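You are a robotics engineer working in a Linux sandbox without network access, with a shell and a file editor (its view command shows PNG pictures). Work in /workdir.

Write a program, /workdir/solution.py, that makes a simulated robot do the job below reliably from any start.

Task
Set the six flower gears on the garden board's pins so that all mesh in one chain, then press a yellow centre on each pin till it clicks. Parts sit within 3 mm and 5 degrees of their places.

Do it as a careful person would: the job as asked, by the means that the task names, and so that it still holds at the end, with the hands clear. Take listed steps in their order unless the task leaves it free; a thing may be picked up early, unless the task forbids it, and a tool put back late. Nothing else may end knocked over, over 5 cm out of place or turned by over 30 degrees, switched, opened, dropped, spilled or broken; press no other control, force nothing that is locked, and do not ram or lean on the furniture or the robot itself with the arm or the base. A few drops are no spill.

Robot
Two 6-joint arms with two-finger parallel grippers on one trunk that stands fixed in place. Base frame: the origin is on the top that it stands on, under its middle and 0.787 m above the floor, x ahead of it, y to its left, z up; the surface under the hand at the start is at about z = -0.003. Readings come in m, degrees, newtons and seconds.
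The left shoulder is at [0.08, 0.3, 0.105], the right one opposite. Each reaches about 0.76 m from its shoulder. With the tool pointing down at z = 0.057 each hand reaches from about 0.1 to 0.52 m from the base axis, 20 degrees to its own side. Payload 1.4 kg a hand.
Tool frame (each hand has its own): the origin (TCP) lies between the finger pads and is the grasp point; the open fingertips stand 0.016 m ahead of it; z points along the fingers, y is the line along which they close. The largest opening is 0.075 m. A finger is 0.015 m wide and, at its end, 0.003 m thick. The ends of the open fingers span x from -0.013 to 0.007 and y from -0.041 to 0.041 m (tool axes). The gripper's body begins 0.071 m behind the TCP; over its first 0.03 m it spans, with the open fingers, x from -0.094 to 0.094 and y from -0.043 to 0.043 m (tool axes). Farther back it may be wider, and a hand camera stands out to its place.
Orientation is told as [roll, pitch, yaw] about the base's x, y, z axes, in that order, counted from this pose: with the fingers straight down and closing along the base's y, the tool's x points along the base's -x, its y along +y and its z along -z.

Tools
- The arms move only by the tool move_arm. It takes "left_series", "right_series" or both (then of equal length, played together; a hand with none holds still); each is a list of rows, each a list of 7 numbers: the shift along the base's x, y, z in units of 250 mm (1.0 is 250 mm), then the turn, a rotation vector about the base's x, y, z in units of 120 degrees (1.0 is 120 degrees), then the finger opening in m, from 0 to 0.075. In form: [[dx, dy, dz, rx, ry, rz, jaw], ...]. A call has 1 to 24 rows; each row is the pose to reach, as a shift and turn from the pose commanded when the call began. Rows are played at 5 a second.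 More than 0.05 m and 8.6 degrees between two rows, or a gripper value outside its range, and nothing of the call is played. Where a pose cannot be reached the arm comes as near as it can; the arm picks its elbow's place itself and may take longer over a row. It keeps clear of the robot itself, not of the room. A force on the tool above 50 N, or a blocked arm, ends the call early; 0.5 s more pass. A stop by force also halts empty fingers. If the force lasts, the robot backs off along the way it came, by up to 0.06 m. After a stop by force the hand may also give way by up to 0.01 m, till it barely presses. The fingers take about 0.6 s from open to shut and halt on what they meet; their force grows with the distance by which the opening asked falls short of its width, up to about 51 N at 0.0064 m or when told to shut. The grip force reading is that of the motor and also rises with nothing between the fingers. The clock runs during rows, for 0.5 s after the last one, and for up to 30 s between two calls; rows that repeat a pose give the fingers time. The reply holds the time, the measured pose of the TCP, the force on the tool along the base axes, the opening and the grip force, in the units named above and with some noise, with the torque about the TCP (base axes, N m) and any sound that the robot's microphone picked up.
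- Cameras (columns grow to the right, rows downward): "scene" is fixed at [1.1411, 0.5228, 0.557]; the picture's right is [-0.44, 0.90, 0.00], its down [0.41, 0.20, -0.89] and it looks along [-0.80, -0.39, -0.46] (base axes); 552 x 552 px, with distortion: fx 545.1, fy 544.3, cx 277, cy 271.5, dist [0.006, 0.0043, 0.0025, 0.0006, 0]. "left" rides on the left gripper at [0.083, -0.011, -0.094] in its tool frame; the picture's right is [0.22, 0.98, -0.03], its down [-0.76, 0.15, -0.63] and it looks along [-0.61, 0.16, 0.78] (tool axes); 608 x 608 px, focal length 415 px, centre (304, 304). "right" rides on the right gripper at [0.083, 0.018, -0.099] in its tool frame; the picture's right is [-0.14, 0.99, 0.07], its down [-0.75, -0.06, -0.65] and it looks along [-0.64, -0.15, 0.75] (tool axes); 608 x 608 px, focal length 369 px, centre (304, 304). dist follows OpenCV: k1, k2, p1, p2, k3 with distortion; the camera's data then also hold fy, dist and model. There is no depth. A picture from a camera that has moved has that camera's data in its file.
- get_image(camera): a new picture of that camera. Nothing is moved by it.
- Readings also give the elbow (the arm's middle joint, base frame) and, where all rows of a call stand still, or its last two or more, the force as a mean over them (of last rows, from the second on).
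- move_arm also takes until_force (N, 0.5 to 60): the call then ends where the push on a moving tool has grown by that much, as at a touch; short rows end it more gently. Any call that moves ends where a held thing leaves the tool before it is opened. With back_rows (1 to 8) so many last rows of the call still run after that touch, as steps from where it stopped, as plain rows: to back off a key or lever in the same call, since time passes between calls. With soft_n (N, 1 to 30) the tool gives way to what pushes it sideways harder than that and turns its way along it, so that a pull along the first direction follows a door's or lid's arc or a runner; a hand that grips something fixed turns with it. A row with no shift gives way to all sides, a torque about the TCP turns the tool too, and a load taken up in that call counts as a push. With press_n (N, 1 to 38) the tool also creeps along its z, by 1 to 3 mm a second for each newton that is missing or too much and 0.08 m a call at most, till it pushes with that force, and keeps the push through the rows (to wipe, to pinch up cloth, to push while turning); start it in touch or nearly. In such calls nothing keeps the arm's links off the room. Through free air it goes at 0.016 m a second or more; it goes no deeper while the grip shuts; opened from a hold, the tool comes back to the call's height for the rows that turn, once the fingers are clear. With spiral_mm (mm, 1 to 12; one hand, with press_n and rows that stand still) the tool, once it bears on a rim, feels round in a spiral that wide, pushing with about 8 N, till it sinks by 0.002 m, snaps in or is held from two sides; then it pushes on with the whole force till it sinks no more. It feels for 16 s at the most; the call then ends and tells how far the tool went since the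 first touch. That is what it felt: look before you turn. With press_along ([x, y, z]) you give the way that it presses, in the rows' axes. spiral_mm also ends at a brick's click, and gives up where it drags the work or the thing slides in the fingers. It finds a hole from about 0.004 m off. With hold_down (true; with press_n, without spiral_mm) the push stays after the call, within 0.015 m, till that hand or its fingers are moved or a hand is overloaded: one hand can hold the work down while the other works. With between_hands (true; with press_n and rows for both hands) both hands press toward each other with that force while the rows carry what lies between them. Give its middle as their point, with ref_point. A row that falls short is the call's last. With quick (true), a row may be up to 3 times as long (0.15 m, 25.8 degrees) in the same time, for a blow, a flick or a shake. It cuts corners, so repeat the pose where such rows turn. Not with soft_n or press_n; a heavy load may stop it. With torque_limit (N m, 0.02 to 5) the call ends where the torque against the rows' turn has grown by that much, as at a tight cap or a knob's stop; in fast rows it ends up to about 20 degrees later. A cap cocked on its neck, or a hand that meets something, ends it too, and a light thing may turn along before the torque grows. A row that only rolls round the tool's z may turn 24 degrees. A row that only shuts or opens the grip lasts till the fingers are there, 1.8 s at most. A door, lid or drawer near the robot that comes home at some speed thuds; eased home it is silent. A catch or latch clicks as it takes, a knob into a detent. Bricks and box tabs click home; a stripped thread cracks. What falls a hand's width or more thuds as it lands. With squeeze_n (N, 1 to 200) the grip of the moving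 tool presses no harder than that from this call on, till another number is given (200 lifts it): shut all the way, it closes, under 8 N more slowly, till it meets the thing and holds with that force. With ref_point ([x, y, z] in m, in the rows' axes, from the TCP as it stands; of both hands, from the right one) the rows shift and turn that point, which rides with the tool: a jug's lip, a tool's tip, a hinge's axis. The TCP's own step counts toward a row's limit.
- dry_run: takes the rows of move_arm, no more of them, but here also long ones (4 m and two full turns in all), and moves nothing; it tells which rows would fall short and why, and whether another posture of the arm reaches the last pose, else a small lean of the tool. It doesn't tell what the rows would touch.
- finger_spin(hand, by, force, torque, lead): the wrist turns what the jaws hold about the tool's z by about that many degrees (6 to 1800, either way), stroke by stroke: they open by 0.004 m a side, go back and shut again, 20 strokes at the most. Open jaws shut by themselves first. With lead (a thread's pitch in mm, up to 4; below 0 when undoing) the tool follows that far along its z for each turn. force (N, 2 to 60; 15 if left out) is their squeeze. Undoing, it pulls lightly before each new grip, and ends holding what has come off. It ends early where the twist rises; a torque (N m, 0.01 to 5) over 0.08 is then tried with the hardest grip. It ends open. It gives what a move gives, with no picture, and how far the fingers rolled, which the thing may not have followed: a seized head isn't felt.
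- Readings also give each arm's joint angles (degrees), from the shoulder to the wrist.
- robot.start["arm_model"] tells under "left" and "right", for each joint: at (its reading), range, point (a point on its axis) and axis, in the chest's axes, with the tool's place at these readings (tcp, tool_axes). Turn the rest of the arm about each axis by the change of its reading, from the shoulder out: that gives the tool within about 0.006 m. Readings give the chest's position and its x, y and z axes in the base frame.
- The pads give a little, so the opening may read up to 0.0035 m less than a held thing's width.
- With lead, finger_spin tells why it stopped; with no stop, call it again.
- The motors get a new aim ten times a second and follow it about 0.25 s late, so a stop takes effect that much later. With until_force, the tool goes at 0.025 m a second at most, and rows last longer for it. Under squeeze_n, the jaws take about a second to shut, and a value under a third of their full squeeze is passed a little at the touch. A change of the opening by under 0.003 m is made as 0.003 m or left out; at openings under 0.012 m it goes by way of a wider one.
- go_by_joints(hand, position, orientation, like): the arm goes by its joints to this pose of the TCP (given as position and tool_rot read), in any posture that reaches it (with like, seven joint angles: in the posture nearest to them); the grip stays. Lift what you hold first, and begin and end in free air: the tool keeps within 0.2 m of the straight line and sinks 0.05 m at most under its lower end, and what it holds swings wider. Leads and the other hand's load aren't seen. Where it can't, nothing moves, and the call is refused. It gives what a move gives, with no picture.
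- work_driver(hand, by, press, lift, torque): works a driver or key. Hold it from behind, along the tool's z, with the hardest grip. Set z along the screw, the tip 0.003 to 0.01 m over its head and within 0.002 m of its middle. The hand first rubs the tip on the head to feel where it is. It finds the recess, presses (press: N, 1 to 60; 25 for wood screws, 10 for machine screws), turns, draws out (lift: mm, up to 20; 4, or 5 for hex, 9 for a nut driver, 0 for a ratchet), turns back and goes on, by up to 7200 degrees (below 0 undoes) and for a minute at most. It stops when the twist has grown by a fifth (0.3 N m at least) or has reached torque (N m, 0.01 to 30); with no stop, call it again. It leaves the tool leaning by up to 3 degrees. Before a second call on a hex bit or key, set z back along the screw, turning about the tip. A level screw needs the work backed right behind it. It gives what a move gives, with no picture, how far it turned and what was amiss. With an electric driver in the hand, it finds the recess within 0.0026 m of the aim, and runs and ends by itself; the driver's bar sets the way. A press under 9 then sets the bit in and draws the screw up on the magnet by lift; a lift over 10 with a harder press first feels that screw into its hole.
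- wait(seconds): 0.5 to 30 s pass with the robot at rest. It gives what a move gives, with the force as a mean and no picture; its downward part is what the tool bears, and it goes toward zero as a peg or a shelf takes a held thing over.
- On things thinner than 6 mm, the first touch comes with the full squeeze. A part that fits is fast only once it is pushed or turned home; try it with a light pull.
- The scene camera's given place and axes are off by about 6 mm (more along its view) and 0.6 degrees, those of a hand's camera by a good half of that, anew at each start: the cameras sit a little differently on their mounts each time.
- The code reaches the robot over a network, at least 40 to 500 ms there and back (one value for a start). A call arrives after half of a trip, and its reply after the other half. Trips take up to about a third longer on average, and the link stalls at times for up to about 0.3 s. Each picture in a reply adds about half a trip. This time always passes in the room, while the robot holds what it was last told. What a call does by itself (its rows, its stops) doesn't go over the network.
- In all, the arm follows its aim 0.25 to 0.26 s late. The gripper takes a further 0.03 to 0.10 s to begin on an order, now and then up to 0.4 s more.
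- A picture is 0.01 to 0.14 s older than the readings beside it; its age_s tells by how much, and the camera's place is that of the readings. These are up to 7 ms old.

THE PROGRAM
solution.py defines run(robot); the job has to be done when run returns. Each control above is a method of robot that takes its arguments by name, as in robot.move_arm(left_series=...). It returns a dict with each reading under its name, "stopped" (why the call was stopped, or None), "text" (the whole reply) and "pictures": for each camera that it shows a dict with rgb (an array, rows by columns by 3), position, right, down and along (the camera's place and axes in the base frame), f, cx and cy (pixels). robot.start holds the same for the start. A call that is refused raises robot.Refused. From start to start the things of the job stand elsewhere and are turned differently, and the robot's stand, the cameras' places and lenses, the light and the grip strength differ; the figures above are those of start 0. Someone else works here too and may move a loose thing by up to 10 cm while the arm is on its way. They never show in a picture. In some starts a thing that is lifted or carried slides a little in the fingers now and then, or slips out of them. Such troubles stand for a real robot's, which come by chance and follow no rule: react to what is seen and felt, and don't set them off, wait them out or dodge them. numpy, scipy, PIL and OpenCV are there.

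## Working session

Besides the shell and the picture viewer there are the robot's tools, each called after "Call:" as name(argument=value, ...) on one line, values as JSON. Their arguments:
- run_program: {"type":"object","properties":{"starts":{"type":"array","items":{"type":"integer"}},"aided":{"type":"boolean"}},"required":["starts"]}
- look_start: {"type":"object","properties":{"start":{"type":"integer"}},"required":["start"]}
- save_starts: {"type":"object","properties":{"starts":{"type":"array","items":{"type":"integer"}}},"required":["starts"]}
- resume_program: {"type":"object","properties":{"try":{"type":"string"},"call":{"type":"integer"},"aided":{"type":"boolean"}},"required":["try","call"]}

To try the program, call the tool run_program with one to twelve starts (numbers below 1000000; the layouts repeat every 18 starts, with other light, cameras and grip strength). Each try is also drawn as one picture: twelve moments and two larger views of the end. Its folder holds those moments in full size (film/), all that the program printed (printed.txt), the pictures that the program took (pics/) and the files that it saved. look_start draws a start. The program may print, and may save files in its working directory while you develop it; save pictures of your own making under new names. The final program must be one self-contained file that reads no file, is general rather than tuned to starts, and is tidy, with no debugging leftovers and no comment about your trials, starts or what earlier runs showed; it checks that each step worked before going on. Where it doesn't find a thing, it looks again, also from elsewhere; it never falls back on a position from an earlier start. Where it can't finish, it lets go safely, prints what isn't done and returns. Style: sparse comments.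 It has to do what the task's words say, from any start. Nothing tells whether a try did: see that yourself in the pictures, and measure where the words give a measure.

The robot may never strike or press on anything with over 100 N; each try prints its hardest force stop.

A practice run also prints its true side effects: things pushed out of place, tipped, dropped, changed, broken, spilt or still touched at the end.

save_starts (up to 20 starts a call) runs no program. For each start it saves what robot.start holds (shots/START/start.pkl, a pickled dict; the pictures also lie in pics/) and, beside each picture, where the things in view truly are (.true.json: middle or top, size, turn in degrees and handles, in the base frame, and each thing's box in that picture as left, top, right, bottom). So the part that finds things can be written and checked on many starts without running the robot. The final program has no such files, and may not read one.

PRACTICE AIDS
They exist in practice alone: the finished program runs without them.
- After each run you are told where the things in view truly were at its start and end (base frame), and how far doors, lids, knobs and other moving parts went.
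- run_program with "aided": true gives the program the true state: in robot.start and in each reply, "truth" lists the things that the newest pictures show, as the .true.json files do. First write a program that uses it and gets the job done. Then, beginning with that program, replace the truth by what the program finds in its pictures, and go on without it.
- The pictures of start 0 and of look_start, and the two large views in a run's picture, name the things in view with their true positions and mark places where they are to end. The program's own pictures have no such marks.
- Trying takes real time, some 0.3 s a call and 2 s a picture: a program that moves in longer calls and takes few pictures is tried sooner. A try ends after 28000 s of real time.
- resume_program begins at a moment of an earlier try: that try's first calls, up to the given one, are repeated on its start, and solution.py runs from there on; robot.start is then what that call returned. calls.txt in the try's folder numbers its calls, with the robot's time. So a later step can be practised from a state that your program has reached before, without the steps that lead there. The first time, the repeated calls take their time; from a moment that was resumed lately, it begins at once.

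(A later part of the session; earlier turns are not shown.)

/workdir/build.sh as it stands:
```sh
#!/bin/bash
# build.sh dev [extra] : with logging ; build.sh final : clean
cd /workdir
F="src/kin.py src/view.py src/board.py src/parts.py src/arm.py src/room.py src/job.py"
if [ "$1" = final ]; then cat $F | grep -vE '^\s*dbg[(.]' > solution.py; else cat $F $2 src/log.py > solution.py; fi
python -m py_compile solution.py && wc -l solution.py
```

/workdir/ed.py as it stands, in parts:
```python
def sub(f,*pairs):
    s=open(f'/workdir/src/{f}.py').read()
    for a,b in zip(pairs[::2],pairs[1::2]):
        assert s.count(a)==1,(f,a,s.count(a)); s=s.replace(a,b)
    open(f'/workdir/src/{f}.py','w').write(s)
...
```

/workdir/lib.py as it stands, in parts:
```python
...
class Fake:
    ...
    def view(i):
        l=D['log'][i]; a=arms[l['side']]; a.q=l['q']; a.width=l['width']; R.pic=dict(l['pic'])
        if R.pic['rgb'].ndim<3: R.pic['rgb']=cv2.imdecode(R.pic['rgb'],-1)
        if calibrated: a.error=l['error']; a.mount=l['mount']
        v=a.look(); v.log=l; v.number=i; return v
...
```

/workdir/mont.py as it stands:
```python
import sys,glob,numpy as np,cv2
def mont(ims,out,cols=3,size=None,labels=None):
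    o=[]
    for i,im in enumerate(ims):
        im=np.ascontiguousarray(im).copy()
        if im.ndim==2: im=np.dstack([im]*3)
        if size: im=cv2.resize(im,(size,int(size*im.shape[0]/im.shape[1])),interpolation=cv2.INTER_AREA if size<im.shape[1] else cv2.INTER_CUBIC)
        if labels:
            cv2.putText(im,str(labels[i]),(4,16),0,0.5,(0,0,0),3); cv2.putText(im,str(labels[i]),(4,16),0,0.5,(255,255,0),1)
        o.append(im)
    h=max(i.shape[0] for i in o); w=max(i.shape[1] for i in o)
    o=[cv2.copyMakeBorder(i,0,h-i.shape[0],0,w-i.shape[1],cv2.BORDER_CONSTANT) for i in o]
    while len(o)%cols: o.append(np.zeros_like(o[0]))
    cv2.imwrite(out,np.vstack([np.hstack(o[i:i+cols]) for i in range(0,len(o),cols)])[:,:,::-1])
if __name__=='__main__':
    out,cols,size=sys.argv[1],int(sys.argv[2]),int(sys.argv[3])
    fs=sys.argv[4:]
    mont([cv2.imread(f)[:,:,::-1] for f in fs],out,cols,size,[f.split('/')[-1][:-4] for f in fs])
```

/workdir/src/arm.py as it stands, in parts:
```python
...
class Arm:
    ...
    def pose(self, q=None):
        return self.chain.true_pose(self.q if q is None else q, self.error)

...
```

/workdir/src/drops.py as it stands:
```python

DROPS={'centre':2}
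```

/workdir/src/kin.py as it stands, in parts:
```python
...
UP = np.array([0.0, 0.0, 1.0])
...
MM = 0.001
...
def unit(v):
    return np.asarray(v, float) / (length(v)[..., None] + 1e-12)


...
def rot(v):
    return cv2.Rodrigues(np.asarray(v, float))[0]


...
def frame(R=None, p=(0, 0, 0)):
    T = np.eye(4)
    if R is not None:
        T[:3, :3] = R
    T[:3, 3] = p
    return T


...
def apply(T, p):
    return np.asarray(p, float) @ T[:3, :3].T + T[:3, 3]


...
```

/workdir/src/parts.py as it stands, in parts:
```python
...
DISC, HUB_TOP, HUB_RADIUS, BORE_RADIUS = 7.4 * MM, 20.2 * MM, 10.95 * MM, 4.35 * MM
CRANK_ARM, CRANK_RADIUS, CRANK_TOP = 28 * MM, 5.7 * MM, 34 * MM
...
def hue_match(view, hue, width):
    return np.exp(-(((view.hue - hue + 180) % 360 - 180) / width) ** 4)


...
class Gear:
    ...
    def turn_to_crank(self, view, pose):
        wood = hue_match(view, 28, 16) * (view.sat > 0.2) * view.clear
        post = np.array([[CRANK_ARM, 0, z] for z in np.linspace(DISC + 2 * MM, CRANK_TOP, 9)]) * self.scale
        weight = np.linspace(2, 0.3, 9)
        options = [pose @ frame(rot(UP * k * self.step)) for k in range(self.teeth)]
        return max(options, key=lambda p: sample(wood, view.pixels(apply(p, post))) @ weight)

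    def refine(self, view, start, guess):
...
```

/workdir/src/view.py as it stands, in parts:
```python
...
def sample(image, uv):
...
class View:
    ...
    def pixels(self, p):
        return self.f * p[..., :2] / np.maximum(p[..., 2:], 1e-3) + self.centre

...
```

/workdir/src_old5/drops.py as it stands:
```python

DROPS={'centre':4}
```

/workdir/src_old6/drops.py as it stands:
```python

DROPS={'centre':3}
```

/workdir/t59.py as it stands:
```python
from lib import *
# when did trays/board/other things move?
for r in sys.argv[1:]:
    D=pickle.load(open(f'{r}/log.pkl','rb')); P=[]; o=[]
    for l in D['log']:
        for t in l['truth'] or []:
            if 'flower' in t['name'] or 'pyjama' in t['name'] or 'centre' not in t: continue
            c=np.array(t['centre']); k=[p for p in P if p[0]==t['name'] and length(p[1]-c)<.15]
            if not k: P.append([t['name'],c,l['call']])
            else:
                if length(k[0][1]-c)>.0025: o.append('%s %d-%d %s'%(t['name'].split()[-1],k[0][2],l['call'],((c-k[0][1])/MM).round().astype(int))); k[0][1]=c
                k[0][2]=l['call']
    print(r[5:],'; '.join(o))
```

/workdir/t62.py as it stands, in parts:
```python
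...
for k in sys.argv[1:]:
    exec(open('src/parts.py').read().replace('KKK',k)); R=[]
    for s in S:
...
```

```bash
cd /workdir && cat ed.py sum.sh fn.sh && python - <<'E'
from ed import *
sub('src/parts.py','''        wood = hue_match(view, 28, 16) * (view.sat > 0.2) * view.clear
        post = np.array([[CRANK_ARM, 0, z] for z in np.linspace(DISC + 2 * MM, CRANK_TOP, 9)]) * self.scale
        weight = np.linspace(2, 0.3, 9)
        options = [pose @ frame(rot(UP * k * self.step)) for k in range(self.teeth)]
        return max(options, key=lambda p: sample(wood, view.pixels(apply(p, post))) @ weight)
''','''        wood = hue_match(view, 38, 24) * (view.sat > 0.2) * view.clear
        post = np.array([[CRANK_ARM, 0, z] for z in np.linspace(DISC + 2 * MM, CRANK_TOP, 9)]) * self.scale
        side = unit(np.cross(pose[:3, 2], pose[:3, 3])) * CRANK_RADIUS * self.scale[0]
        lanes = np.array([-1.5, -0.6, 0, 0.6, 1.5])[:, None, None] * side
        weights = np.outer([-3, 2, 2, 2, -3], np.linspace(2, 0.3, 9))
        options = [pose @ frame(rot(UP * k * self.step)) for k in range(self.teeth)]
        return max(options, key=lambda p: (sample(wood, view.pixels(apply(p, post) + lanes)) * weights).sum())
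''')
E
cat t64.py; ls runs | tail -20
```

```text
def sub(f,*pairs):
    s=open(f'/workdir/src/{f}.py').read()
    for a,b in zip(pairs[::2],pairs[1::2]):
        assert s.count(a)==1,(f,a,s.count(a)); s=s.replace(a,b)
    open(f'/workdir/src/{f}.py','w').write(s)
def span(f,a,b,new):
    s=open(f'/workdir/src/{f}.py').read(); assert s.count(a)==1,(f,a,s.count(a)); i=s.index(a); j=s.index(b,i+1) if b else len(s)
    open(f'/workdir/src/{f}.py','w').write(s[:i]+new+s[j:])
#!/bin/bash
cd /workdir; for r in runs/$1_*; do echo "${r:14} snaps $(grep -c snap $r/dbg.txt) det $(grep -c DETOUR $r/dbg.txt) $(grep TROUBLE $r/dbg.txt | sed 's/ [0-9]* TROUBLE//;s/the yellow centre/cap/;s/the //g' | cut -c1-38| tr '\n' ';')"; done; python t59.py runs/$1_* | awk 'NF>1'
f () 
{ 
    awk -v a=$2 -v b=$3 '$1>=a && $1<=b' runs/$1/dbg.txt | tr -d "(),'" | sed 's/np.int64//g;s/yellow centre/cap/' | cut -c1-150
}
from lib import *
S=sum([pickle.load(open(f'v/k{k}.pkl','rb')) for k in (1,2)],[]); W=np.linspace(2,.3,9)
def wood(s,h=28,w=16): return np.exp(-(((s['hue']-h+180)%360-180)/w)**4)*(s['sat']>.2)*s['seen']
def red(s): return np.exp(-(((s['hue']-355+180)%360-180)/17)**4)*s['seen']
F={'old':lambda s:wood(s)[:,:,2]@W,
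 'old35':lambda s:wood(s,35,22)[:,:,2]@W,
 'c':lambda s:(wood(s)@[-.5,1/3,1/3,1/3,-.5])@W,
 'c35':lambda s:(wood(s,35,22)@[-.5,1/3,1/3,1/3,-.5])@W,
 'c35.35':lambda s:(wood(s,35,22)@[-.35,1/3,1/3,1/3,-.35])@W,
 'c35flat':lambda s:(wood(s,35,22)@[-.5,1/3,1/3,1/3,-.5]).sum(1),
 'c38':lambda s:(wood(s,38,24)@[-.5,1/3,1/3,1/3,-.5])@W,
}
for n,f in F.items():
    o=[]
    for close in (1,0):
        Z=[f(s) for s in S if s['close']==close]; e=np.array([abs(wrap(z.argmax(),16)) for z in Z]); o+=[len(Z),(e==1).sum(),(e>1).sum(),np.percentile([z[0]-z[2:-1].max() for z in Z],[1,5,50])]
    print(n,*o)
026_start130
026_start131
026_start132
026_start133
026_start134
026_start135
026_start136
026_start137
026_start138
026_start139
026_start140
026_start141
027_start104
027_start114
027_start132
027_start140
027_start142
027_start143
027_start144
027_start145Traceback (most recent call last):
  File "<stdin>", line 2, in <module>
  File "/workdir/ed.py", line 2, in sub
    s=open(f'/workdir/src/{f}.py').read()
      ~~~~^^^^^^^^^^^^^^^^^^^^^^^^
FileNotFoundError: [Errno 2] No such file or directory: '/workdir/src/src/parts.py.py'
```

```bash
cd /workdir && . ./fn.sh; ls runs/027_start145; f 027_start145 145 180 | cut -c1-260
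```

```text
calls.txt
dbg.txt
film
film.png
log.pkl
pics
printed.txt
solution.py
146 242 see 58 0 0.72 [0.1 -1.3 4.1] 8.0 0.1 []
148 245 see 59 0 0.71 [-0.1 -0.2 -0.1] 7.8 0.1 []
149 246 down [0.0 1.0 1.7]
151 248 width 19.0 20.283 [-0.6 -0.1 -2.0]
153 250 grip 60 0.58 [-0.1 -0.0 -0.2] -0.04 0.3 19.0
153 250 grip 60 0.61 [0.1 0.2 -0.7] 0.21 0.3 19.0
155 256 grip 61 0.62 [-0.3 -0.0 0.3] -0.05 0.1 19.0
155 256 grip 61 0.59 [0.1 0.1 -0.3] 0.1 0.0 19.0
155 256 board 14 14 [0.08 0.04 0.07] [-1.0 -0.0 0.8] 0.1 [[-0.2 0.3 -0.0] 0.4]
155 256 OFF [-0.1 -0.7 43.7] -0.0 0.2 [1.9 2.3 0.8]
157 258 grip 62 0.54 [1.4 -0.1 -2.2] -0.2 0.6 18.9
157 258 grip 62 0.53 [1.5 -0.1 -2.5] -0.16 0.8 18.9
157 258 board 12 13 [0.07 0.04 0.07] [-0.5 0.4 0.5] 0.1 [[-0.3 0.3 0.2] -0.5]
157 258 OFF [-3.7 0.9 33.3] -1.0 1.2 [1.5 1.2 0.1]
159 261 grip 63 0.49 [0.3 0.0 -0.6] -0.17 0.5 18.9
159 261 grip 63 0.48 [0.3 0.0 -0.7] -0.19 0.5 18.9
159 261 board 12 12 [0.09 0.04 0.08] [-0.2 0.2 0.5] 0.1 []
159 261 OFF [-0.1 1.2 36.0] -0.2 0.3 [1.3 1.1 -0.1]
161 263 grip 64 0.52 [-0.4 0.0 1.0] -0.17 2.9 18.9
161 263 grip 64 0.52 [-0.4 0.0 1.0] -0.16 3.0 18.9
161 263 board 14 14 [0.08 0.04 0.06] [-0.4 0.4 -0.0] 0.1 [[-0.2 0.2 0.0] 0.1]
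161 263 OFF [5.8 0.4 32.2] -1.3 1.3 [1.0 0.2 4.4]
163 269 grip 65 0.55 [-0.8 -0.0 1.6] -0.21 1.9 18.8
163 269 grip 65 0.54 [-0.7 -0.0 1.4] -0.21 1.9 18.8
163 269 board 14 14 [0.08 0.03 0.06] [0.7 -0.9 -0.0] 0.2 [[-0.4 0.3 0.2] 0.2]
163 269 OFF [11.1 -0.9 31.3] -2.0 2.9 [-0.9 -1.9 2.0]
163 269 TROUBLE the orange gear missed its pin
167 272 grip 66 0.55 [0.1 0.0 -0.0] -0.2 0.2 18.8
167 272 grip 66 0.55 [0.3 0.1 -0.4] -0.15 0.3 18.8
167 272 board 14 14 [0.09 0.04 0.07] [0.6 -0.6 0.6] 0.0 [[1.5 0.8 -0.8] -0.5]
167 272 OFF [-0.7 -2.9 33.4] -0.5 1.2 [1.3 2.7 0.7]
169 275 grip 67 0.51 [0.3 0.1 0.1] -0.08 4.2 17.8
169 275 grip 67 0.5 [0.5 0.1 -0.1] -0.1 4.2 17.8
169 275 board 13 13 [0.07 0.04 0.06] [-1.0 1.0 0.6] 0.0 [[1.2 1.0 -0.3] 1.0]
169 275 OFF [-1.4 1.1 29.0] -14.9 3.8 [1.9 0.8 0.7]
171 278 grip 68 0.64 [-0.4 0.0 0.2] -0.03 0.5 17.8
171 278 grip 68 0.67 [0.2 -0.1 -0.6] -0.13 0.6 17.8
171 278 board 14 15 [0.08 0.04 0.07] [0.5 -1.1 0.6] 0.2 [[-1.0 -0.1 0.5] -0.6]
171 278 OFF [-0.5 -0.9 40.5] 0.4 1.0 [0.6 0.3 0.3]
173 281 grip 69 0.64 [0.7 -0.1 -0.7] -0.08 0.7 17.8
173 281 grip 69 0.65 [0.6 -0.1 -0.7] -0.11 0.8 17.8
173 281 board 13 13 [0.06 0.04 0.07] [0.2 -0.4 0.5] 0.2 [[-0.6 1.7 0.6] 4.2]
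173 281 OFF [-1.0 -0.1 26.6] 0.0 0.2 [0.1 -0.3 1.6]
175 287 grip 70 0.57 [-0.2 0.1 0.2] 0.0 0.6 17.8
175 287 grip 70 0.58 [0.2 0.1 -0.4] 0.03 0.5 17.8
175 287 board 12 12 [0.06 0.04 0.06] [-0.9 -0.3 0.8] 0.2 [[0.8 0.9 -0.3] -3.8]
175 287 OFF [-0.6 0.2 15.5] 0.3 0.3 [-0.1 -1.8 -0.4]
177 289 grip 71 0.63 [-0.4 -0.2 0.7] -0.22 0.5 17.8
177 289 grip 71 0.65 [-0.4 -0.2 0.8] -0.2 0.5 17.8
177 289 board 13 13 [0.04 0.04 0.06] [0.5 -0.4 0.0] 0.1 []
177 289 OFF [0.2 -0.1 2.8] -0.1 0.4 [-0.1 0.3 1.7]
```

```bash
cd /workdir && python - <<'E'
from ed import *
sub('parts','''        wood = hue_match(view, 28, 16) * (view.sat > 0.2) * view.clear
        post = np.array([[CRANK_ARM, 0, z] for z in np.linspace(DISC + 2 * MM, CRANK_TOP, 9)]) * self.scale
        weight = np.linspace(2, 0.3, 9)
        options = [pose @ frame(rot(UP * k * self.step)) for k in range(self.teeth)]
        return max(options, key=lambda p: sample(wood, view.pixels(apply(p, post))) @ weight)
''','''        wood = hue_match(view, 38, 24) * (view.sat > 0.2) * view.clear
        post = np.array([[CRANK_ARM, 0, z] for z in np.linspace(DISC + 2 * MM, CRANK_TOP, 9)]) * self.scale
        side = unit(np.cross(pose[:3, 2], pose[:3, 3])) * CRANK_RADIUS * self.scale[0]
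        lanes = np.array([-1.5, -0.6, 0, 0.6, 1.5])[:, None, None] * side
        weights = np.outer([-3, 2, 2, 2, -3], np.linspace(2, 0.3, 9))
        options = [pose @ frame(rot(UP * k * self.step)) for k in range(self.teeth)]
        return max(options, key=lambda p: (sample(wood, view.pixels(apply(p, post) + lanes)) * weights).sum())
''')
E
cat t42.py crop.py lib.py | head -120; python t42.py 027_start145 146 177 | cut -c1-220
```

```text
from lib import *
r=sys.argv[1]; D,arms,view=replay(r,True); a,b=int(sys.argv[2]),int(sys.argv[3])
ev=[(l['call'],'V',i,l) for i,l in enumerate(D['log'])]+[(m['call'],'M',i,m) for i,m in enumerate(D['moves'])]
A={x.side:x for x in arms}
for s in A: A[s].error=[l for l in D['log'] if l['side']==s][-1]['error']
for c,k,i,l in sorted(ev,key=lambda e:e[0]):
    if a<=c<=b:
        T=A[l['side']].pose(l['q'])
        if k=='M': print(c,'M',l['tag'].split('/')[-2:],(T[:3,3]/MM).round(1),'z',T[:3,2].round(3),'aim',(A[l['side']].pose(l['aim'])[:3,3]/MM).round(0),l['load'][:3],l['reply'].get('heard') or '',l['reply'][l['side']+'_width'])
        else:
            t=[t for t in l['truth'] or [] if t['name']=='flower centre']; t=min(t,key=lambda t:length(np.array(t['centre'])-T[:3,3])) if t else {}
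            print(c,'V',i,t.get('centre'),t.get('tilt'),t.get('foot_top_z'),'grip',None if l['grip'] is None else (l['grip'][:3,3]/MM).round(1))
from lib import *
# crop.py run i j k ... : crops round the fingertips
ims=[];names=[]
for a in sys.argv[1:]:
    if '_' in a: D=pickle.load(open(f'runs/{a}/log.pkl','rb'))
    else:
        l=D['log'][int(a)]; im=cv2.imdecode(l['pic']['rgb'],-1); p=apply(inv(l['mount']),[0,0,0.025]); u,v=(l['pic']['f']*p[:2]/p[2]+304).astype(int)
        ims.append(cv2.resize(im[v-100:v+70,u-85:u+85],None,fx=2,fy=2,interpolation=cv2.INTER_CUBIC)); names.append(a)
mont(ims,'v/a.png',min(len(ims),4),None,names)
import pickle,glob,os,time,sys
from mont import mont
VERB=[1]
def dbg(*a):
    if VERB[0]: print(*[round(x,3) if isinstance(x,float) else x for x in a])
for _n in ('kin','view','board','parts','arm','room','job'):
    if os.path.exists(f'/workdir/src/{_n}.py'): exec(compile(open(f'/workdir/src/{_n}.py').read(),f'src/{_n}.py','exec'))
np.set_printoptions(precision=2,suppress=True,linewidth=170)
def probe(run):
    D=pickle.load(open(f'runs/{run}/log.pkl','rb')); L=D['log']; M={}
    for l in L:
        if l['tag']=='scene': continue
        if l['tag']=='start':
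            v=View(l['pic'])
            m0=inv(l['T'])@v.pose; m,ok=find_mount(v,m0,l['width']); M[l['side']]=(m0,m)
            assert ok<1.2
        l['M']=M[l['side']]
    return L
def mkview(l):
    v=View(l['pic']); m0,m=l['M']
    v.tool=v.pose@inv(m0); v.pose=v.tool@m; v.mount=m
    v.clear=~grow(v.cover([apply(inv(m),h) for h in gripper_hulls(l['width'])]),3)
    return v
def outline(im,mask,col=(255,0,0)):
    cs,_=cv2.findContours(mask.astype('uint8'),cv2.RETR_LIST,cv2.CHAIN_APPROX_NONE); cv2.drawContours(im,cs,-1,col,1); return im
class Fake:
    class Refused(Exception): pass
    def __init__(s,start): s.start=start
    def get_image(s,camera): return {'pictures':{camera:s.pic}}
def replay(run,calibrated=False):
    D=pickle.load(open(f'runs/{run}/log.pkl','rb')); R=Fake(D['start']); arms={s:Arm(R,s) for s in('left','right')}
    def view(i):
        l=D['log'][i]; a=arms[l['side']]; a.q=l['q']; a.width=l['width']; R.pic=dict(l['pic'])
        if R.pic['rgb'].ndim<3: R.pic['rgb']=cv2.imdecode(R.pic['rgb'],-1)
        if calibrated: a.error=l['error']; a.mount=l['mount']
        v=a.look(); v.log=l; v.number=i; return v
    return D,list(arms.values()),view
def truths(D):
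    T={}
    for l in [D['start']]+D['log']:
        for t in l.get('truth') or []: T[(t['name'],str(t.get('centre')))]=t
    return list(T.values())
View.rgb=property(lambda s:np.frombuffer(s.raw[0],np.uint8).reshape(s.raw[1]).copy())
dbg.note=lambda *a,**k:None
dbg.reply=lambda a,r: vars(a).update(reply=r,load=np.zeros(6))
146 V 58 [0.361, -0.221, 0.009] 0 [0.001, 0.017] grip [ 7.7 -0.2 24.9]
147 M ['pick', 'settle'] [ 415.2 -281.7   49.7] z [ 0.56 -0.13 -0.82] aim [ 415. -282.   47.] [-1.4 -0.6  0.1]  0.036
148 V 59 [0.361, -0.221, 0.009] 0 [0.001, 0.017] grip [ 7.7 -0.2 24.9]
149 M ['pick', 'glide'] [ 427.2 -283.6   30.5] z [ 0.56 -0.13 -0.82] aim [ 427. -284.   27.] [-0.5  0.1  0.6]  0.036
150 M ['mount', 'pick'] [ 426.6 -284.7   27.4] z [ 0.56 -0.13 -0.82] aim [ 427. -285.   25.] [-0.1  0.1  0. ]  0.036
151 M ['pick', 'set_jaw'] [ 426.5 -284.6   26.8] z [ 0.55 -0.13 -0.82] aim [ 427. -285.   25.] [-0.2  0.3  2.3]  0.019
152 M ['pick', 'glide'] [ 425.5 -284.4   46.5] z [ 0.54 -0.13 -0.83] aim [ 427. -285.   54.] [-1.5  0.1 -0.9]  0.019
153 V 60 [0.361, -0.221, 0.009] 0 [0.001, 0.017] grip [ 7.3  0.  24.9]
154 M ['travel', 'travel'] [450.5  88.   88. ] z [ 0.55  0.16 -0.82] aim [449.  89.  87.] [1.9 2.3 0.8]  0.019
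155 V 61 [0.334, -0.13, 0.009] 0 [0.001, 0.017] grip [ 7.2 -0.  24.7]
156 M ['lower', 'settle'] [449.5  87.1  76.4] z [ 0.54  0.15 -0.83] aim [450.  89.  79.] [1.5 1.2 0.1]  0.0189
157 V 62 [0.334, -0.13, 0.009] 0 [0.001, 0.017] grip [ 6.9 -0.  24.9]
158 M ['lower', 'settle'] [452.5  89.   78.6] z [ 0.54  0.18 -0.82] aim [453.  89.  79.] [ 1.3  1.1 -0.1]  0.0189
159 V 63 [0.334, -0.13, 0.009] 0 [0.001, 0.017] grip [ 8.3 -0.2 22.7]
160 M ['lower', 'glide'] [456.2  91.2  74.6] z [ 0.56  0.2  -0.8 ] aim [454.  88.  60.] [1.  0.2 4.4]  0.0189
161 V 64 [0.334, -0.13, 0.009] 0 [0.001, 0.017] grip [ 8.6 -0.2 22.1]
162 M ['mount', 'lower'] [458.5  93.6  74.3] z [ 0.57  0.21 -0.8 ] aim [454.  88.  60.] [-0.9 -1.9  2. ]  0.0188
163 V 65 [0.334, -0.13, 0.009] 0 [0.001, 0.017] grip [ 8.2 -0.2 23.1]
164 M ['recover', 'set_jaw'] [458.5  93.6  74.3] z [ 0.57  0.21 -0.8 ] aim [454.  88.  60.] [-0.7 -1.4  1.4]  0.0188
165 M ['withdraw', 'glide'] [458.6  92.2  82. ] z [ 0.57  0.21 -0.8 ] aim [458.  94.  87.] [-2.3 -0.8 -1.6]  0.0188
166 M ['travel', 'travel'] [449.7  85.7  77.2] z [ 0.58  0.2  -0.79] aim [448.  87.  86.] [1.3 2.7 0.7]  0.0188
167 V 66 [0.334, -0.13, 0.009] 0 [0.001, 0.017] grip [ 7.3 -0.2 24.7]
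168 M ['lower', 'settle'] [447.4  87.1  72.9] z [ 0.59  0.2  -0.78] aim [448.  88.  78.] [1.9 0.8 0.7]  0.0178
169 V 67 [0.334, -0.13, 0.009] 0 [0.001, 0.017] grip [ 7.4 -0.2 24.6]
170 M ['lower', 'settle'] [451.   84.9  84.6] z [ 0.48  0.33 -0.81] aim [452.  86.  82.] [0.6 0.3 0.3]  0.0178
171 V 68 [0.334, -0.13, 0.009] 0 [0.001, 0.017] grip [ 7.8 -0.1 24.7]
172 M ['lower', 'glide'] [450.5  86.3  70.4] z [ 0.48  0.33 -0.82] aim [452.  87.  60.] [ 0.1 -0.3  1.6]  0.0178
173 V 69 [0.334, -0.13, 0.009] 0 [0.001, 0.017] grip [ 7.4 -0.  24.9]
174 M ['mount', 'lower'] [451.6  86.5  59.6] z [ 0.47  0.32 -0.82] aim [452.  87.  60.] [-0.1 -1.8 -0.4]  0.0178
175 V 70 [0.334, -0.13, 0.009] 0 [0.001, 0.017] grip [ 8.1 -0.1 24.1]
176 M ['lower', 'glide'] [451.   86.8  46.8] z [ 0.47  0.32 -0.82] aim [453.  88.  39.] [-0.1  0.3  1.7]  0.0178
177 V 71 [0.334, -0.13, 0.009] 0 [0.001, 0.017] grip [ 7.9  0.  24.3]
```

```bash
cd /workdir && cat show.py; python crop.py 027_start145 61 62 63 64 65 66 67 68
```

```text
from lib import *
# show.py run i j k ... [run i j] : montage of logged pictures
ims=[];names=[]
for a in sys.argv[1:]:
    if '_' in a: D=pickle.load(open(f'runs/{a}/log.pkl','rb'))
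    else: ims.append(cv2.imdecode(D['log'][int(a)]['pic']['rgb'],-1)); names.append(a)
mont(ims,'v/a.png',min(len(ims),3 if len(ims)!=4 else 2),None,names)
```

View /workdir/v/a.png

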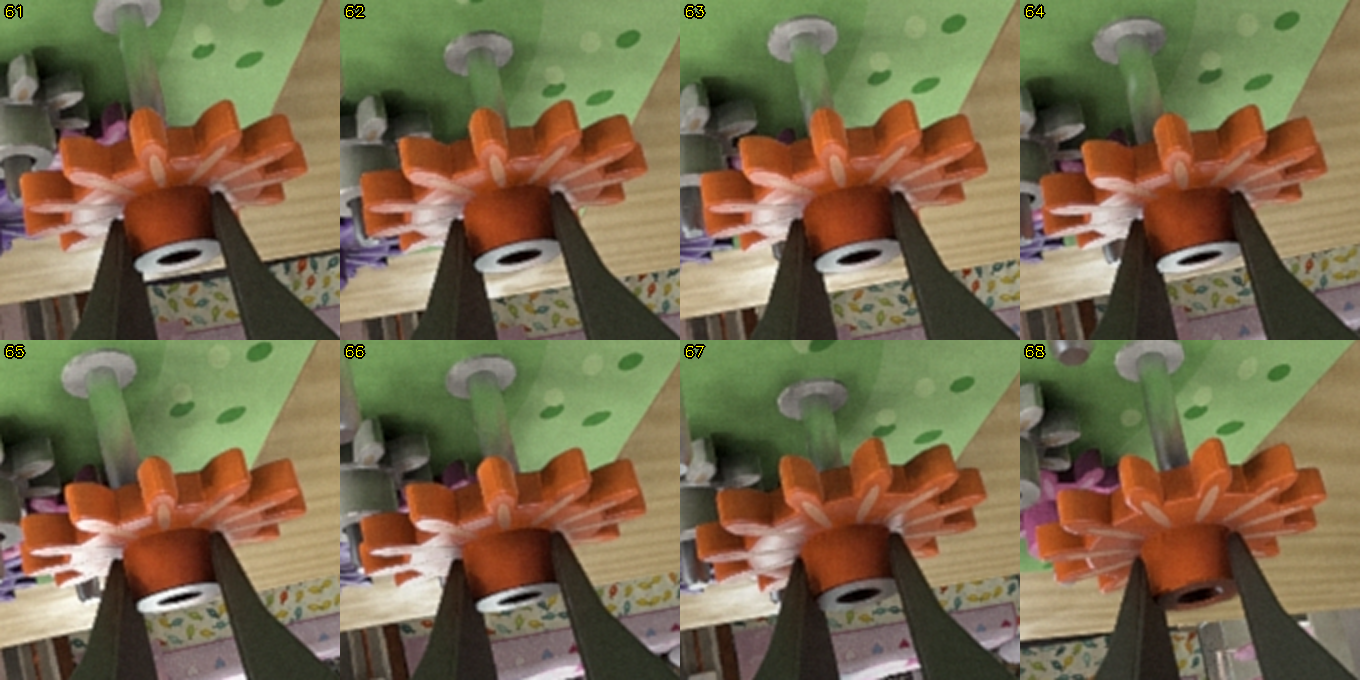

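```bash
cd /workdir && echo "
DROPS={'centre':2,'gear':1}" > src/drops.py && ./build.sh dev src/drops.py
```

```text
2074 solution.py
```

Call:
run_program(starts=[145,143,132,146,147,148,149,150], aided=true)

```text
start 145: the program ran to its end; ended at 754 s after 436 calls; force stops 0; side effects: none; picture: runs/028_start145/film.png
truly, at the start (base frame, m): garden board middle [0.462, 0.067, 0.024], turned -1.0 degrees; red flower gear middle [0.448, 0.444, 0.017], turned -26.0 degrees; blue flower gear middle [0.531, -0.078, 0.006], turned 12.0 degrees; orange flower gear middle [0.433, -0.286, 0.011], turned -19.0 degrees; white flower gear middle [0.424, 0.306, 0.011], turned -62.0 degrees; pink flower gear middle [0.361, 0.443, 0.011], turned -35.0 degrees; purple flower gear middle [0.32, -0.275, 0.011], turned 92.0 degrees; flower centre middle [0.427, 0.356, 0.009], turned -151.0 degrees; flower centre middle [0.342, 0.556, 0.005], turned 120.0 degrees; flower centre middle [0.324, 0.344, 0.009], turned -165.0 degrees; flower centre middle [0.361, -0.221, 0.009], turned 71.0 degrees; flower centre middle [0.379, -0.168, 0.009], turned -50.0 degrees; flower centre middle [0.334, -0.13, 0.009], turned 173.0 degrees; activity tray middle [0.374, -0.228, 0.002], turned -93.0 degrees; activity tray middle [0.394, 0.387, 0.002], turned -90.0 degrees; toothpaste tube middle [0.198, 0.149, 0.067], turned -132.0 degrees
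truly, at the end (base frame, m): garden board middle [0.462, 0.067, 0.024], turned -1.0 degrees; red flower gear middle [0.372, 0.096, 0.036], turned -29.0 degrees; blue flower gear middle [0.418, 0.057, 0.03], turned 29.0 degrees; orange flower gear middle [0.456, 0.091, 0.03], turned 6.0 degrees; white flower gear middle [0.488, 0.057, 0.03], turned -53.0 degrees; pink flower gear middle [0.524, 0.081, 0.03], turned -96.0 degrees; purple flower gear middle [0.557, 0.034, 0.03], turned 117.0 degrees; flower centre middle [0.488, 0.057, 0.049], turned 175.0 degrees; flower centre middle [0.372, 0.097, 0.049], turned 47.0 degrees; flower centre middle [0.557, 0.034, 0.049], turned 165.0 degrees; flower centre middle [0.456, 0.091, 0.049], turned -39.0 degrees; flower centre middle [0.524, 0.082, 0.049], turned -19.0 degrees; flower centre middle [0.417, 0.057, 0.049], turned 70.0 degrees; activity tray middle [0.394, 0.387, 0.002], turned -90.0 degrees; activity tray middle [0.374, -0.228, 0.002], turned -93.0 degrees; toothpaste tube middle [0.198, 0.149, 0.067], turned -132.0 degrees
The pink gear has slipped out of the fingers.
The yellow centre has slipped out of the fingers.
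The yellow centre has slipped out of the fingers.

start 143: the program ran to its end; ended at 803 s after 431 calls; force stops 0; side effects: none; picture: runs/028_start143/film.png
truly, at the start (base frame, m): garden board middle [0.377, 0.067, 0.021], turned 16.0 degrees; red flower gear middle [0.315, 0.42, 0.014], turned 145.0 degrees; blue flower gear middle [0.376, -0.146, 0.011], turned 115.0 degrees; orange flower gear middle [0.389, -0.297, 0.007], turned -10.0 degrees; white flower gear middle [0.36, 0.312, 0.007], turned -54.0 degrees; pink flower gear middle [0.209, 0.471, 0.011], turned -146.0 degrees; purple flower gear middle [0.274, -0.304, 0.007], turned 101.0 degrees; flower centre middle [0.244, 0.343, 0.005], turned -15.0 degrees; flower centre middle [0.211, 0.311, 0.005], turned -176.0 degrees; flower centre middle [0.293, 0.326, 0.005], turned -133.0 degrees; flower centre middle [0.26, -0.207, 0.005], turned -70.0 degrees; flower centre middle [0.287, -0.168, 0.005], turned -3.0 degrees; flower centre middle [0.242, -0.172, 0.005], turned -142.0 degrees; activity tray middle [0.321, -0.248, -0.002], turned -84.0 degrees; activity tray middle [0.269, 0.383, -0.002], turned -83.0 degrees; folded pyjama top middle [0.511, 0.268, -0.163]
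truly, at the end (base frame, m): garden board middle [0.377, 0.067, 0.021], turned 16.0 degrees; red flower gear middle [0.272, 0.068, 0.034], turned 94.0 degrees; blue flower gear middle [0.333, 0.041, 0.028], turned 128.0 degrees; orange flower gear middle [0.363, 0.089, 0.028], turned 45.0 degrees; white flower gear middle [0.408, 0.064, 0.028], turned -118.0 degrees; pink flower gear middle [0.439, 0.103, 0.028], turned 141.0 degrees; purple flower gear middle [0.489, 0.062, 0.028], turned 141.0 degrees; flower centre middle [0.439, 0.102, 0.048], turned -76.0 degrees; flower centre middle [0.408, 0.064, 0.048], turned 92.0 degrees; flower centre middle [0.489, 0.061, 0.048], turned -103.0 degrees; flower centre middle [0.333, 0.041, 0.048], turned -39.0 degrees; flower centre middle [0.363, 0.089, 0.048], turned 12.0 degrees; flower centre middle [0.272, 0.069, 0.048], turned 178.0 degrees; activity tray middle [0.269, 0.383, -0.002], turned -83.0 degrees; activity tray middle [0.321, -0.248, -0.002], turned -84.0 degrees; purple pyjama top middle [0.485, -0.589, -0.006], its own corners (two of the hem, then the upper outer ends) [[0.207, -0.436, -0.006], [0.246, -0.799, -0.003], [0.641, -0.848, -0.004], [0.581, -0.303, -0.004]], the middle of its top edge [0.707, -0.565, -0.006], 100% lying open
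The purple gear has slipped out of the fingers.
The yellow centre has slipped out of the fingers.
The yellow centre has slipped out of the fingers.

start 132: the program ran to its end; ended at 835 s after 449 calls; force stops 0; side effects: none; picture: runs/028_start132/film.png
truly, at the start (base frame, m): garden board middle [0.46, -0.055, 0.02], turned -177.0 degrees; red flower gear middle [0.415, 0.358, 0.018], turned -151.0 degrees; blue flower gear middle [0.395, -0.314, 0.006], turned -11.0 degrees; orange flower gear middle [0.394, -0.421, 0.006], turned -20.0 degrees; white flower gear middle [0.479, 0.242, 0.012], turned -146.0 degrees; pink flower gear middle [0.277, 0.311, 0.006], turned -111.0 degrees; purple flower gear middle [0.289, -0.41, 0.006], turned 91.0 degrees; flower centre middle [0.331, 0.228, 0.004], turned 130.0 degrees; flower centre middle [0.294, 0.176, 0.004], turned 137.0 degrees; flower centre middle [0.298, 0.215, 0.004], turned -73.0 degrees; flower centre middle [0.327, -0.321, 0.004], turned -32.0 degrees; flower centre middle [0.467, -0.329, -0.001], turned 147.0 degrees; flower centre middle [0.272, -0.321, 0.004], turned -51.0 degrees; activity tray middle [0.357, 0.278, -0.003], turned -69.0 degrees; activity tray middle [0.339, -0.367, -0.003], turned -94.0 degrees; folded pyjama top middle [0.62, 0.132, -0.181]
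truly, at the end (base frame, m): garden board middle [0.46, -0.055, 0.02], turned -177.0 degrees; red flower gear middle [0.564, -0.081, 0.034], turned 146.0 degrees; blue flower gear middle [0.51, -0.04, 0.027], turned 11.0 degrees; orange flower gear middle [0.469, -0.081, 0.027], turned -2.0 degrees; white flower gear middle [0.43, -0.046, 0.027], turned 145.0 degrees; pink flower gear middle [0.391, -0.076, 0.027], turned 173.0 degrees; purple flower gear middle [0.351, -0.025, 0.027], turned 157.0 degrees; flower centre middle [0.43, -0.046, 0.048], turned 103.0 degrees; flower centre middle [0.469, -0.081, 0.048], turned 140.0 degrees; flower centre middle [0.564, -0.081, 0.048], turned 69.0 degrees; flower centre middle [0.351, -0.025, 0.048], turned 21.0 degrees; flower centre middle [0.51, -0.04, 0.048], turned -180.0 degrees; flower centre middle [0.391, -0.077, 0.048], turned -18.0 degrees; activity tray middle [0.337, -0.367, -0.003], turned -93.0 degrees; activity tray middle [0.355, 0.278, -0.003], turned -69.0 degrees; purple pyjama top middle [0.484, -0.718, -0.007], its own corners (two of the hem, then the upper outer ends) [[0.227, -0.532, -0.008], [0.222, -0.896, -0.007], [0.607, -0.994, -0.007], [0.615, -0.445, -0.007]], the middle of its top edge [0.708, -0.721, -0.008], 100% lying open
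The purple gear has slipped out of the fingers.
The yellow centre has slipped out of the fingers.
The yellow centre has slipped out of the fingers.

start 146: the program ran to its end; ended at 586 s after 373 calls; force stops 0; side effects: none; picture: runs/028_start146/film.png
truly, at the start (base frame, m): garden board middle [0.25, 0.193, 0.026], turned -92.0 degrees; red flower gear middle [0.342, 0.527, 0.018], turned 104.0 degrees; blue flower gear middle [0.323, -0.05, 0.014], turned 125.0 degrees; orange flower gear middle [0.333, -0.199, 0.011], turned -17.0 degrees; white flower gear middle [0.366, 0.439, 0.011], turned 72.0 degrees; pink flower gear middle [0.239, 0.52, 0.011], turned -91.0 degrees; purple flower gear middle [0.217, -0.192, 0.011], turned 94.0 degrees; flower centre middle [0.249, 0.443, 0.009], turned -177.0 degrees; flower centre middle [0.222, 0.661, 0.004], turned 164.0 degrees; flower centre middle [0.177, 0.429, 0.009], turned 136.0 degrees; flower centre middle [0.429, 0.108, 0.004], turned 111.0 degrees; flower centre middle [0.324, -0.122, 0.009], turned 118.0 degrees; flower centre middle [0.182, -0.115, 0.009], turned 96.0 degrees; activity tray middle [0.284, 0.491, 0.001], turned -92.0 degrees; activity tray middle [0.27, -0.142, 0.001], turned -91.0 degrees; purple pyjama top middle [0.397, -0.513, -0.003], its own corners (two of the hem, then the upper outer ends) [[0.14, -0.328, -0.003], [0.136, -0.692, -0.002], [0.521, -0.789, -0.002], [0.527, -0.24, -0.002]], the middle of its top edge [0.621, -0.515, -0.003], 100% lying open
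truly, at the end (base frame, m): garden board middle [0.25, 0.193, 0.026], turned -92.0 degrees; red flower gear middle [0.285, 0.294, 0.039], turned 11.0 degrees; blue flower gear middle [0.239, 0.243, 0.033], turned 126.0 degrees; orange flower gear middle [0.277, 0.2, 0.033], turned 29.0 degrees; white flower gear middle [0.239, 0.163, 0.033], turned -2.0 degrees; pink flower gear middle [0.266, 0.122, 0.033], turned -97.0 degrees; purple flower gear middle [0.211, 0.086, 0.033], turned 161.0 degrees; flower centre middle [0.239, 0.164, 0.054], turned 106.0 degrees; flower centre middle [0.24, 0.243, 0.054], turned 119.0 degrees; flower centre middle [0.277, 0.199, 0.054], turned 104.0 degrees; flower centre middle [0.266, 0.122, 0.054], turned 93.0 degrees; flower centre middle [0.285, 0.294, 0.054], turned -160.0 degrees; flower centre middle [0.211, 0.086, 0.054], turned 137.0 degrees; activity tray middle [0.284, 0.491, 0.001], turned -92.0 degrees; purple pyjama top middle [0.397, -0.513, -0.003], its own corners (two of the hem, then the upper outer ends) [[0.14, -0.328, -0.003], [0.136, -0.692, -0.002], [0.521, -0.789, -0.002], [0.527, -0.24, -0.002]], the middle of its top edge [0.621, -0.515, -0.003], 100% lying open; activity tray middle [0.271, -0.142, 0.001], turned -91.0 degrees
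The pink gear has slipped out of the fingers.
The yellow centre has slipped out of the fingers.
The yellow centre has slipped out of the fingers.

start 147: the program ran to its end; ended at 709 s after 397 calls; force stops 0; side effects: none; picture: runs/028_start147/film.png
truly, at the start (base frame, m): garden board middle [0.39, 0.228, 0.021], turned 8.0 degrees; red flower gear middle [0.381, 0.547, 0.014], turned 162.0 degrees; blue flower gear middle [0.28, 0.513, 0.008], turned 87.0 degrees; orange flower gear middle [0.409, -0.225, 0.008], turned -15.0 degrees; white flower gear middle [0.373, 0.442, 0.008], turned -32.0 degrees; pink flower gear middle [0.405, -0.1, 0.008], turned -73.0 degrees; purple flower gear middle [0.289, -0.222, 0.008], turned 96.0 degrees; flower centre middle [0.454, 0.412, 0.006], turned -58.0 degrees; flower centre middle [0.285, 0.405, 0.006], turned 54.0 degrees; flower centre middle [0.306, 0.447, 0.006], turned -17.0 degrees; flower centre middle [0.327, -0.121, 0.006], turned 106.0 degrees; flower centre middle [0.328, -0.013, 0.002], turned -95.0 degrees; flower centre middle [0.289, -0.162, 0.006], turned 62.0 degrees; activity tray middle [0.333, 0.475, -0.001], turned -81.0 degrees; seeds tin middle [0.074, 0.496, 0.051], turned 172.0 degrees; activity tray middle [0.343, -0.169, -0.001], turned -89.0 degrees
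truly, at the end (base frame, m): garden board middle [0.39, 0.228, 0.021], turned 8.0 degrees; red flower gear middle [0.294, 0.244, 0.033], turned 125.0 degrees; blue flower gear middle [0.347, 0.211, 0.027], turned 58.0 degrees; orange flower gear middle [0.38, 0.251, 0.027], turned 28.0 degrees; white flower gear middle [0.418, 0.222, 0.027], turned -22.0 degrees; pink flower gear middle [0.451, 0.252, 0.027], turned -40.0 degrees; purple flower gear middle [0.491, 0.209, 0.027], turned 141.0 degrees; flower centre middle [0.38, 0.251, 0.046], turned -81.0 degrees; flower centre middle [0.346, 0.211, 0.046], turned -87.0 degrees; flower centre middle [0.451, 0.253, 0.046], turned -54.0 degrees; flower centre middle [0.418, 0.222, 0.046], turned 161.0 degrees; flower centre middle [0.294, 0.244, 0.046], turned -72.0 degrees; flower centre middle [0.491, 0.209, 0.046], turned 116.0 degrees; activity tray middle [0.333, 0.475, -0.001], turned -81.0 degrees; seeds tin middle [0.074, 0.496, 0.051], turned 172.0 degrees; purple pyjama top middle [0.525, -0.499, -0.004], its own corners (two of the hem, then the upper outer ends) [[0.249, -0.341, -0.005], [0.283, -0.705, -0.003], [0.677, -0.76, -0.003], [0.625, -0.214, -0.003]], the middle of its top edge [0.748, -0.478, -0.005], 100% lying open
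The purple gear has slipped out of the fingers.
The yellow centre has slipped out of the fingers.
The yellow centre has slipped out of the fingers.

start 148: the program ran to its end; ended at 680 s after 358 calls; force stops 0; side effects: none; picture: runs/028_start148/film.png
truly, at the start (base frame, m): garden board middle [0.296, -0.028, 0.021], turned 79.0 degrees; red flower gear middle [0.21, -0.362, 0.014], turned -153.0 degrees; blue flower gear middle [0.3, 0.234, 0.007], turned -119.0 degrees; orange flower gear middle [0.353, 0.348, 0.007], turned 150.0 degrees; white flower gear middle [0.208, -0.228, 0.007], turned 89.0 degrees; pink flower gear middle [0.305, -0.332, 0.007], turned -149.0 degrees; purple flower gear middle [0.462, 0.315, 0.007], turned -99.0 degrees; flower centre middle [0.229, -0.473, 0.0], turned -124.0 degrees; flower centre middle [0.297, -0.271, 0.005], turned -64.0 degrees; flower centre middle [0.351, -0.289, 0.005], turned 101.0 degrees; flower centre middle [0.403, 0.264, 0.005], turned 36.0 degrees; flower centre middle [0.36, 0.191, 0.005], turned 150.0 degrees; flower centre middle [0.448, 0.185, 0.005], turned 138.0 degrees; activity tray middle [0.4, 0.28, -0.002], turned 76.0 degrees; activity tray middle [0.255, -0.329, -0.002], turned 77.0 degrees; model tower middle [0.643, 0.426, 0.077], turned -131.0 degrees
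truly, at the end (base frame, m): garden board middle [0.296, -0.028, 0.021], turned 79.0 degrees; red flower gear middle [0.245, -0.124, 0.033], turned -144.0 degrees; blue flower gear middle [0.298, -0.08, 0.027], turned -153.0 degrees; orange flower gear middle [0.268, -0.031, 0.027], turned 125.0 degrees; white flower gear middle [0.312, 0.0, 0.027], turned -168.0 degrees; pink flower gear middle [0.291, 0.044, 0.027], turned -72.0 degrees; purple flower gear middle [0.351, 0.073, 0.027], turned -144.0 degrees; flower centre middle [0.298, -0.08, 0.047], turned -44.0 degrees; flower centre middle [0.268, -0.03, 0.047], turned 1.0 degrees; flower centre middle [0.245, -0.124, 0.047], turned 154.0 degrees; flower centre middle [0.291, 0.045, 0.047], turned -4.0 degrees; flower centre middle [0.351, 0.073, 0.047], turned -145.0 degrees; flower centre middle [0.312, 0.0, 0.047], turned 113.0 degrees; activity tray middle [0.255, -0.329, -0.002], turned 77.0 degrees; activity tray middle [0.399, 0.28, -0.002], turned 76.0 degrees; purple pyjama top middle [0.363, 0.657, -0.006], its own corners (two of the hem, then the upper outer ends) [[0.57, 0.417, -0.006], [0.66, 0.77, -0.005], [0.307, 0.954, -0.005], [0.173, 0.422, -0.005]], the middle of its top edge [0.146, 0.712, -0.006], 100% lying open
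The white gear has slipped out of the fingers.

start 149: the program ran to its end; ended at 1090 s after 550 calls; force stops 0; side effects: none; picture: runs/028_start149/film.png
truly, at the start (base frame, m): garden board middle [0.245, 0.297, 0.023], turned -70.0 degrees; red flower gear middle [0.203, 0.671, 0.017], turned -113.0 degrees; orange flower gear middle [0.105, 0.628, 0.011], turned -118.0 degrees; white flower gear middle [0.259, 0.573, 0.011], turned 178.0 degrees; pink flower gear middle [0.38, -0.045, 0.011], turned 39.0 degrees; purple flower gear middle [0.28, -0.093, 0.011], turned 159.0 degrees; flower centre middle [0.172, 0.578, 0.009], turned -144.0 degrees; flower centre middle [0.132, 0.572, 0.009], turned 84.0 degrees; flower centre middle [0.245, 0.513, 0.009], turned -47.0 degrees; flower centre middle [0.285, 0.002, 0.009], turned -17.0 degrees; flower centre middle [0.25, 0.027, 0.009], turned 26.0 degrees; flower centre middle [0.236, -0.002, 0.009], turned 6.0 degrees; purple pyjama top middle [0.519, -0.381, -0.002], its own corners (two of the hem, then the upper outer ends) [[0.227, -0.258, -0.002], [0.305, -0.615, -0.001], [0.702, -0.622, -0.001], [0.585, -0.086, -0.001]], the middle of its top edge [0.738, -0.333, -0.002], 100% lying open; activity tray middle [0.307, -0.026, 0.002], turned -77.0 degrees; activity tray middle [0.181, 0.607, 0.002], turned -84.0 degrees
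truly, at the end (base frame, m): garden board middle [0.245, 0.296, 0.023], turned -70.0 degrees; red flower gear middle [0.239, 0.401, 0.036], turned -88.0 degrees; blue flower gear middle [0.217, 0.339, 0.03], turned -166.0 degrees; orange flower gear middle [0.267, 0.312, 0.03], turned -167.0 degrees; white flower gear middle [0.245, 0.265, 0.03], turned 122.0 degrees; pink flower gear middle [0.284, 0.238, 0.03], turned 114.0 degrees; purple flower gear middle [0.248, 0.184, 0.03], turned -170.0 degrees; flower centre middle [0.216, 0.339, 0.048], turned 130.0 degrees; flower centre middle [0.248, 0.184, 0.048], turned -14.0 degrees; flower centre middle [0.245, 0.265, 0.048], turned -140.0 degrees; flower centre middle [0.267, 0.312, 0.048], turned 66.0 degrees; flower centre middle [0.285, 0.237, 0.048], turned 48.0 degrees; flower centre middle [0.239, 0.402, 0.048], turned -166.0 degrees; purple pyjama top middle [0.519, -0.381, -0.002], its own corners (two of the hem, then the upper outer ends) [[0.227, -0.258, -0.002], [0.305, -0.615, -0.001], [0.702, -0.622, -0.001], [0.585, -0.086, -0.001]], the middle of its top edge [0.738, -0.333, -0.002], 100% lying open; activity tray middle [0.181, 0.606, 0.002], turned -84.0 degrees
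The orange gear has slipped out of the fingers.
The yellow centre has slipped out of the fingers.
The yellow centre has slipped out of the fingers.
The yellow centre has slipped out of the fingers.

start 150: the program ran to its end; ended at 913 s after 485 calls; force stops 0; side effects: none; picture: runs/028_start150/film.png
truly, at the start (base frame, m): garden board middle [0.46, -0.055, 0.02], turned -177.0 degrees; red flower gear middle [0.414, 0.358, 0.018], turned -151.0 degrees; blue flower gear middle [0.395, -0.314, 0.006], turned -11.0 degrees; orange flower gear middle [0.394, -0.421, 0.006], turned -20.0 degrees; white flower gear middle [0.479, 0.242, 0.012], turned -146.0 degrees; pink flower gear middle [0.277, 0.311, 0.006], turned -111.0 degrees; purple flower gear middle [0.289, -0.41, 0.006], turned 91.0 degrees; flower centre middle [0.331, 0.228, 0.004], turned 130.0 degrees; flower centre middle [0.294, 0.176, 0.004], turned 137.0 degrees; flower centre middle [0.298, 0.215, 0.004], turned -73.0 degrees; flower centre middle [0.327, -0.321, 0.004], turned -32.0 degrees; flower centre middle [0.471, -0.33, -0.001], turned 127.0 degrees; flower centre middle [0.272, -0.321, 0.004], turned -51.0 degrees; activity tray middle [0.357, 0.278, -0.003], turned -69.0 degrees; activity tray middle [0.339, -0.367, -0.003], turned -94.0 degrees; folded pyjama top middle [0.62, 0.132, -0.181]
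truly, at the end (base frame, m): garden board middle [0.46, -0.055, 0.02], turned -177.0 degrees; red flower gear middle [0.564, -0.082, 0.034], turned 152.0 degrees; blue flower gear middle [0.51, -0.04, 0.027], turned 38.0 degrees; orange flower gear middle [0.469, -0.081, 0.027], turned 6.0 degrees; white flower gear middle [0.43, -0.046, 0.027], turned 179.0 degrees; pink flower gear middle [0.39, -0.077, 0.027], turned -145.0 degrees; purple flower gear middle [0.351, -0.025, 0.027], turned 147.0 degrees; flower centre middle [0.469, -0.081, 0.048], turned 100.0 degrees; flower centre middle [0.391, -0.077, 0.048], turned 65.0 degrees; flower centre middle [0.564, -0.081, 0.048], turned -152.0 degrees; flower centre middle [0.351, -0.025, 0.048], turned 16.0 degrees; flower centre middle [0.51, -0.04, 0.048], turned 161.0 degrees; flower centre middle [0.43, -0.046, 0.048], turned -18.0 degrees; activity tray middle [0.339, -0.367, -0.003], turned -93.0 degrees; activity tray middle [0.351, 0.279, -0.003], turned -70.0 degrees; purple pyjama top middle [0.484, -0.718, -0.007], its own corners (two of the hem, then the upper outer ends) [[0.227, -0.532, -0.008], [0.222, -0.896, -0.007], [0.607, -0.994, -0.007], [0.615, -0.445, -0.007]], the middle of its top edge [0.708, -0.721, -0.008], 100% lying open
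The pink gear has slipped out of the fingers.
The yellow centre has slipped out of the fingers.
The yellow centre has slipped out of the fingers.
```

```bash
cd /workdir && ./sum.sh 028; grep -l Traceback runs/028*/dbg.txt; grep -h cpu runs/028*/dbg.txt
```

```text
132 snaps 6 det 2 86 DEV DROP;147 white gear isn't where it was;261 DEV DROP;280 DEV DROP;
143 snaps 6 det 2 85 DEV DROP;235 DEV DROP;302 DEV DROP;
145 snaps 6 det 3 108 DEV DROP;242 DEV DROP;260 DEV DROP;
146 snaps 6 det 0 97 DEV DROP;226 DEV DROP;244 DEV DROP;
147 snaps 6 det 0 87 DEV DROP;304 DEV DROP;323 DEV DROP;
148 snaps 6 det 1 127 DEV DROP;331 cap isn't where it was;
149 snaps 6 det 8 146 DEV DROP;235 left hand was stopped: stopped in ;255 DEV DROP;339 cap didn't click;364 cap didn't click;370 cap needs another grip;433 left hand was stopped: stopped in ;
150 snaps 6 det 5 108 DEV DROP;204 red gear isn't where it was;266 DEV DROP;286 DEV DROP;412 something beside cap is in fingers;419 something beside cap is in fingers;
028_start150 tray 411-415 [-4 -4  0]; tray 417-422 [-9 -3  0]; tray 424-431 [7 8 0]
449 834 cpu 108.854 pictures 156
431 802 cpu 87.122 pictures 147
436 754 cpu 100.722 pictures 147
373 586 cpu 75.609 pictures 130
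397 709 cpu 77.475 pictures 135
358 680 cpu 76.537 pictures 126
550 1090 cpu 108.238 pictures 173
485 913 cpu 122.445 pictures 162
```

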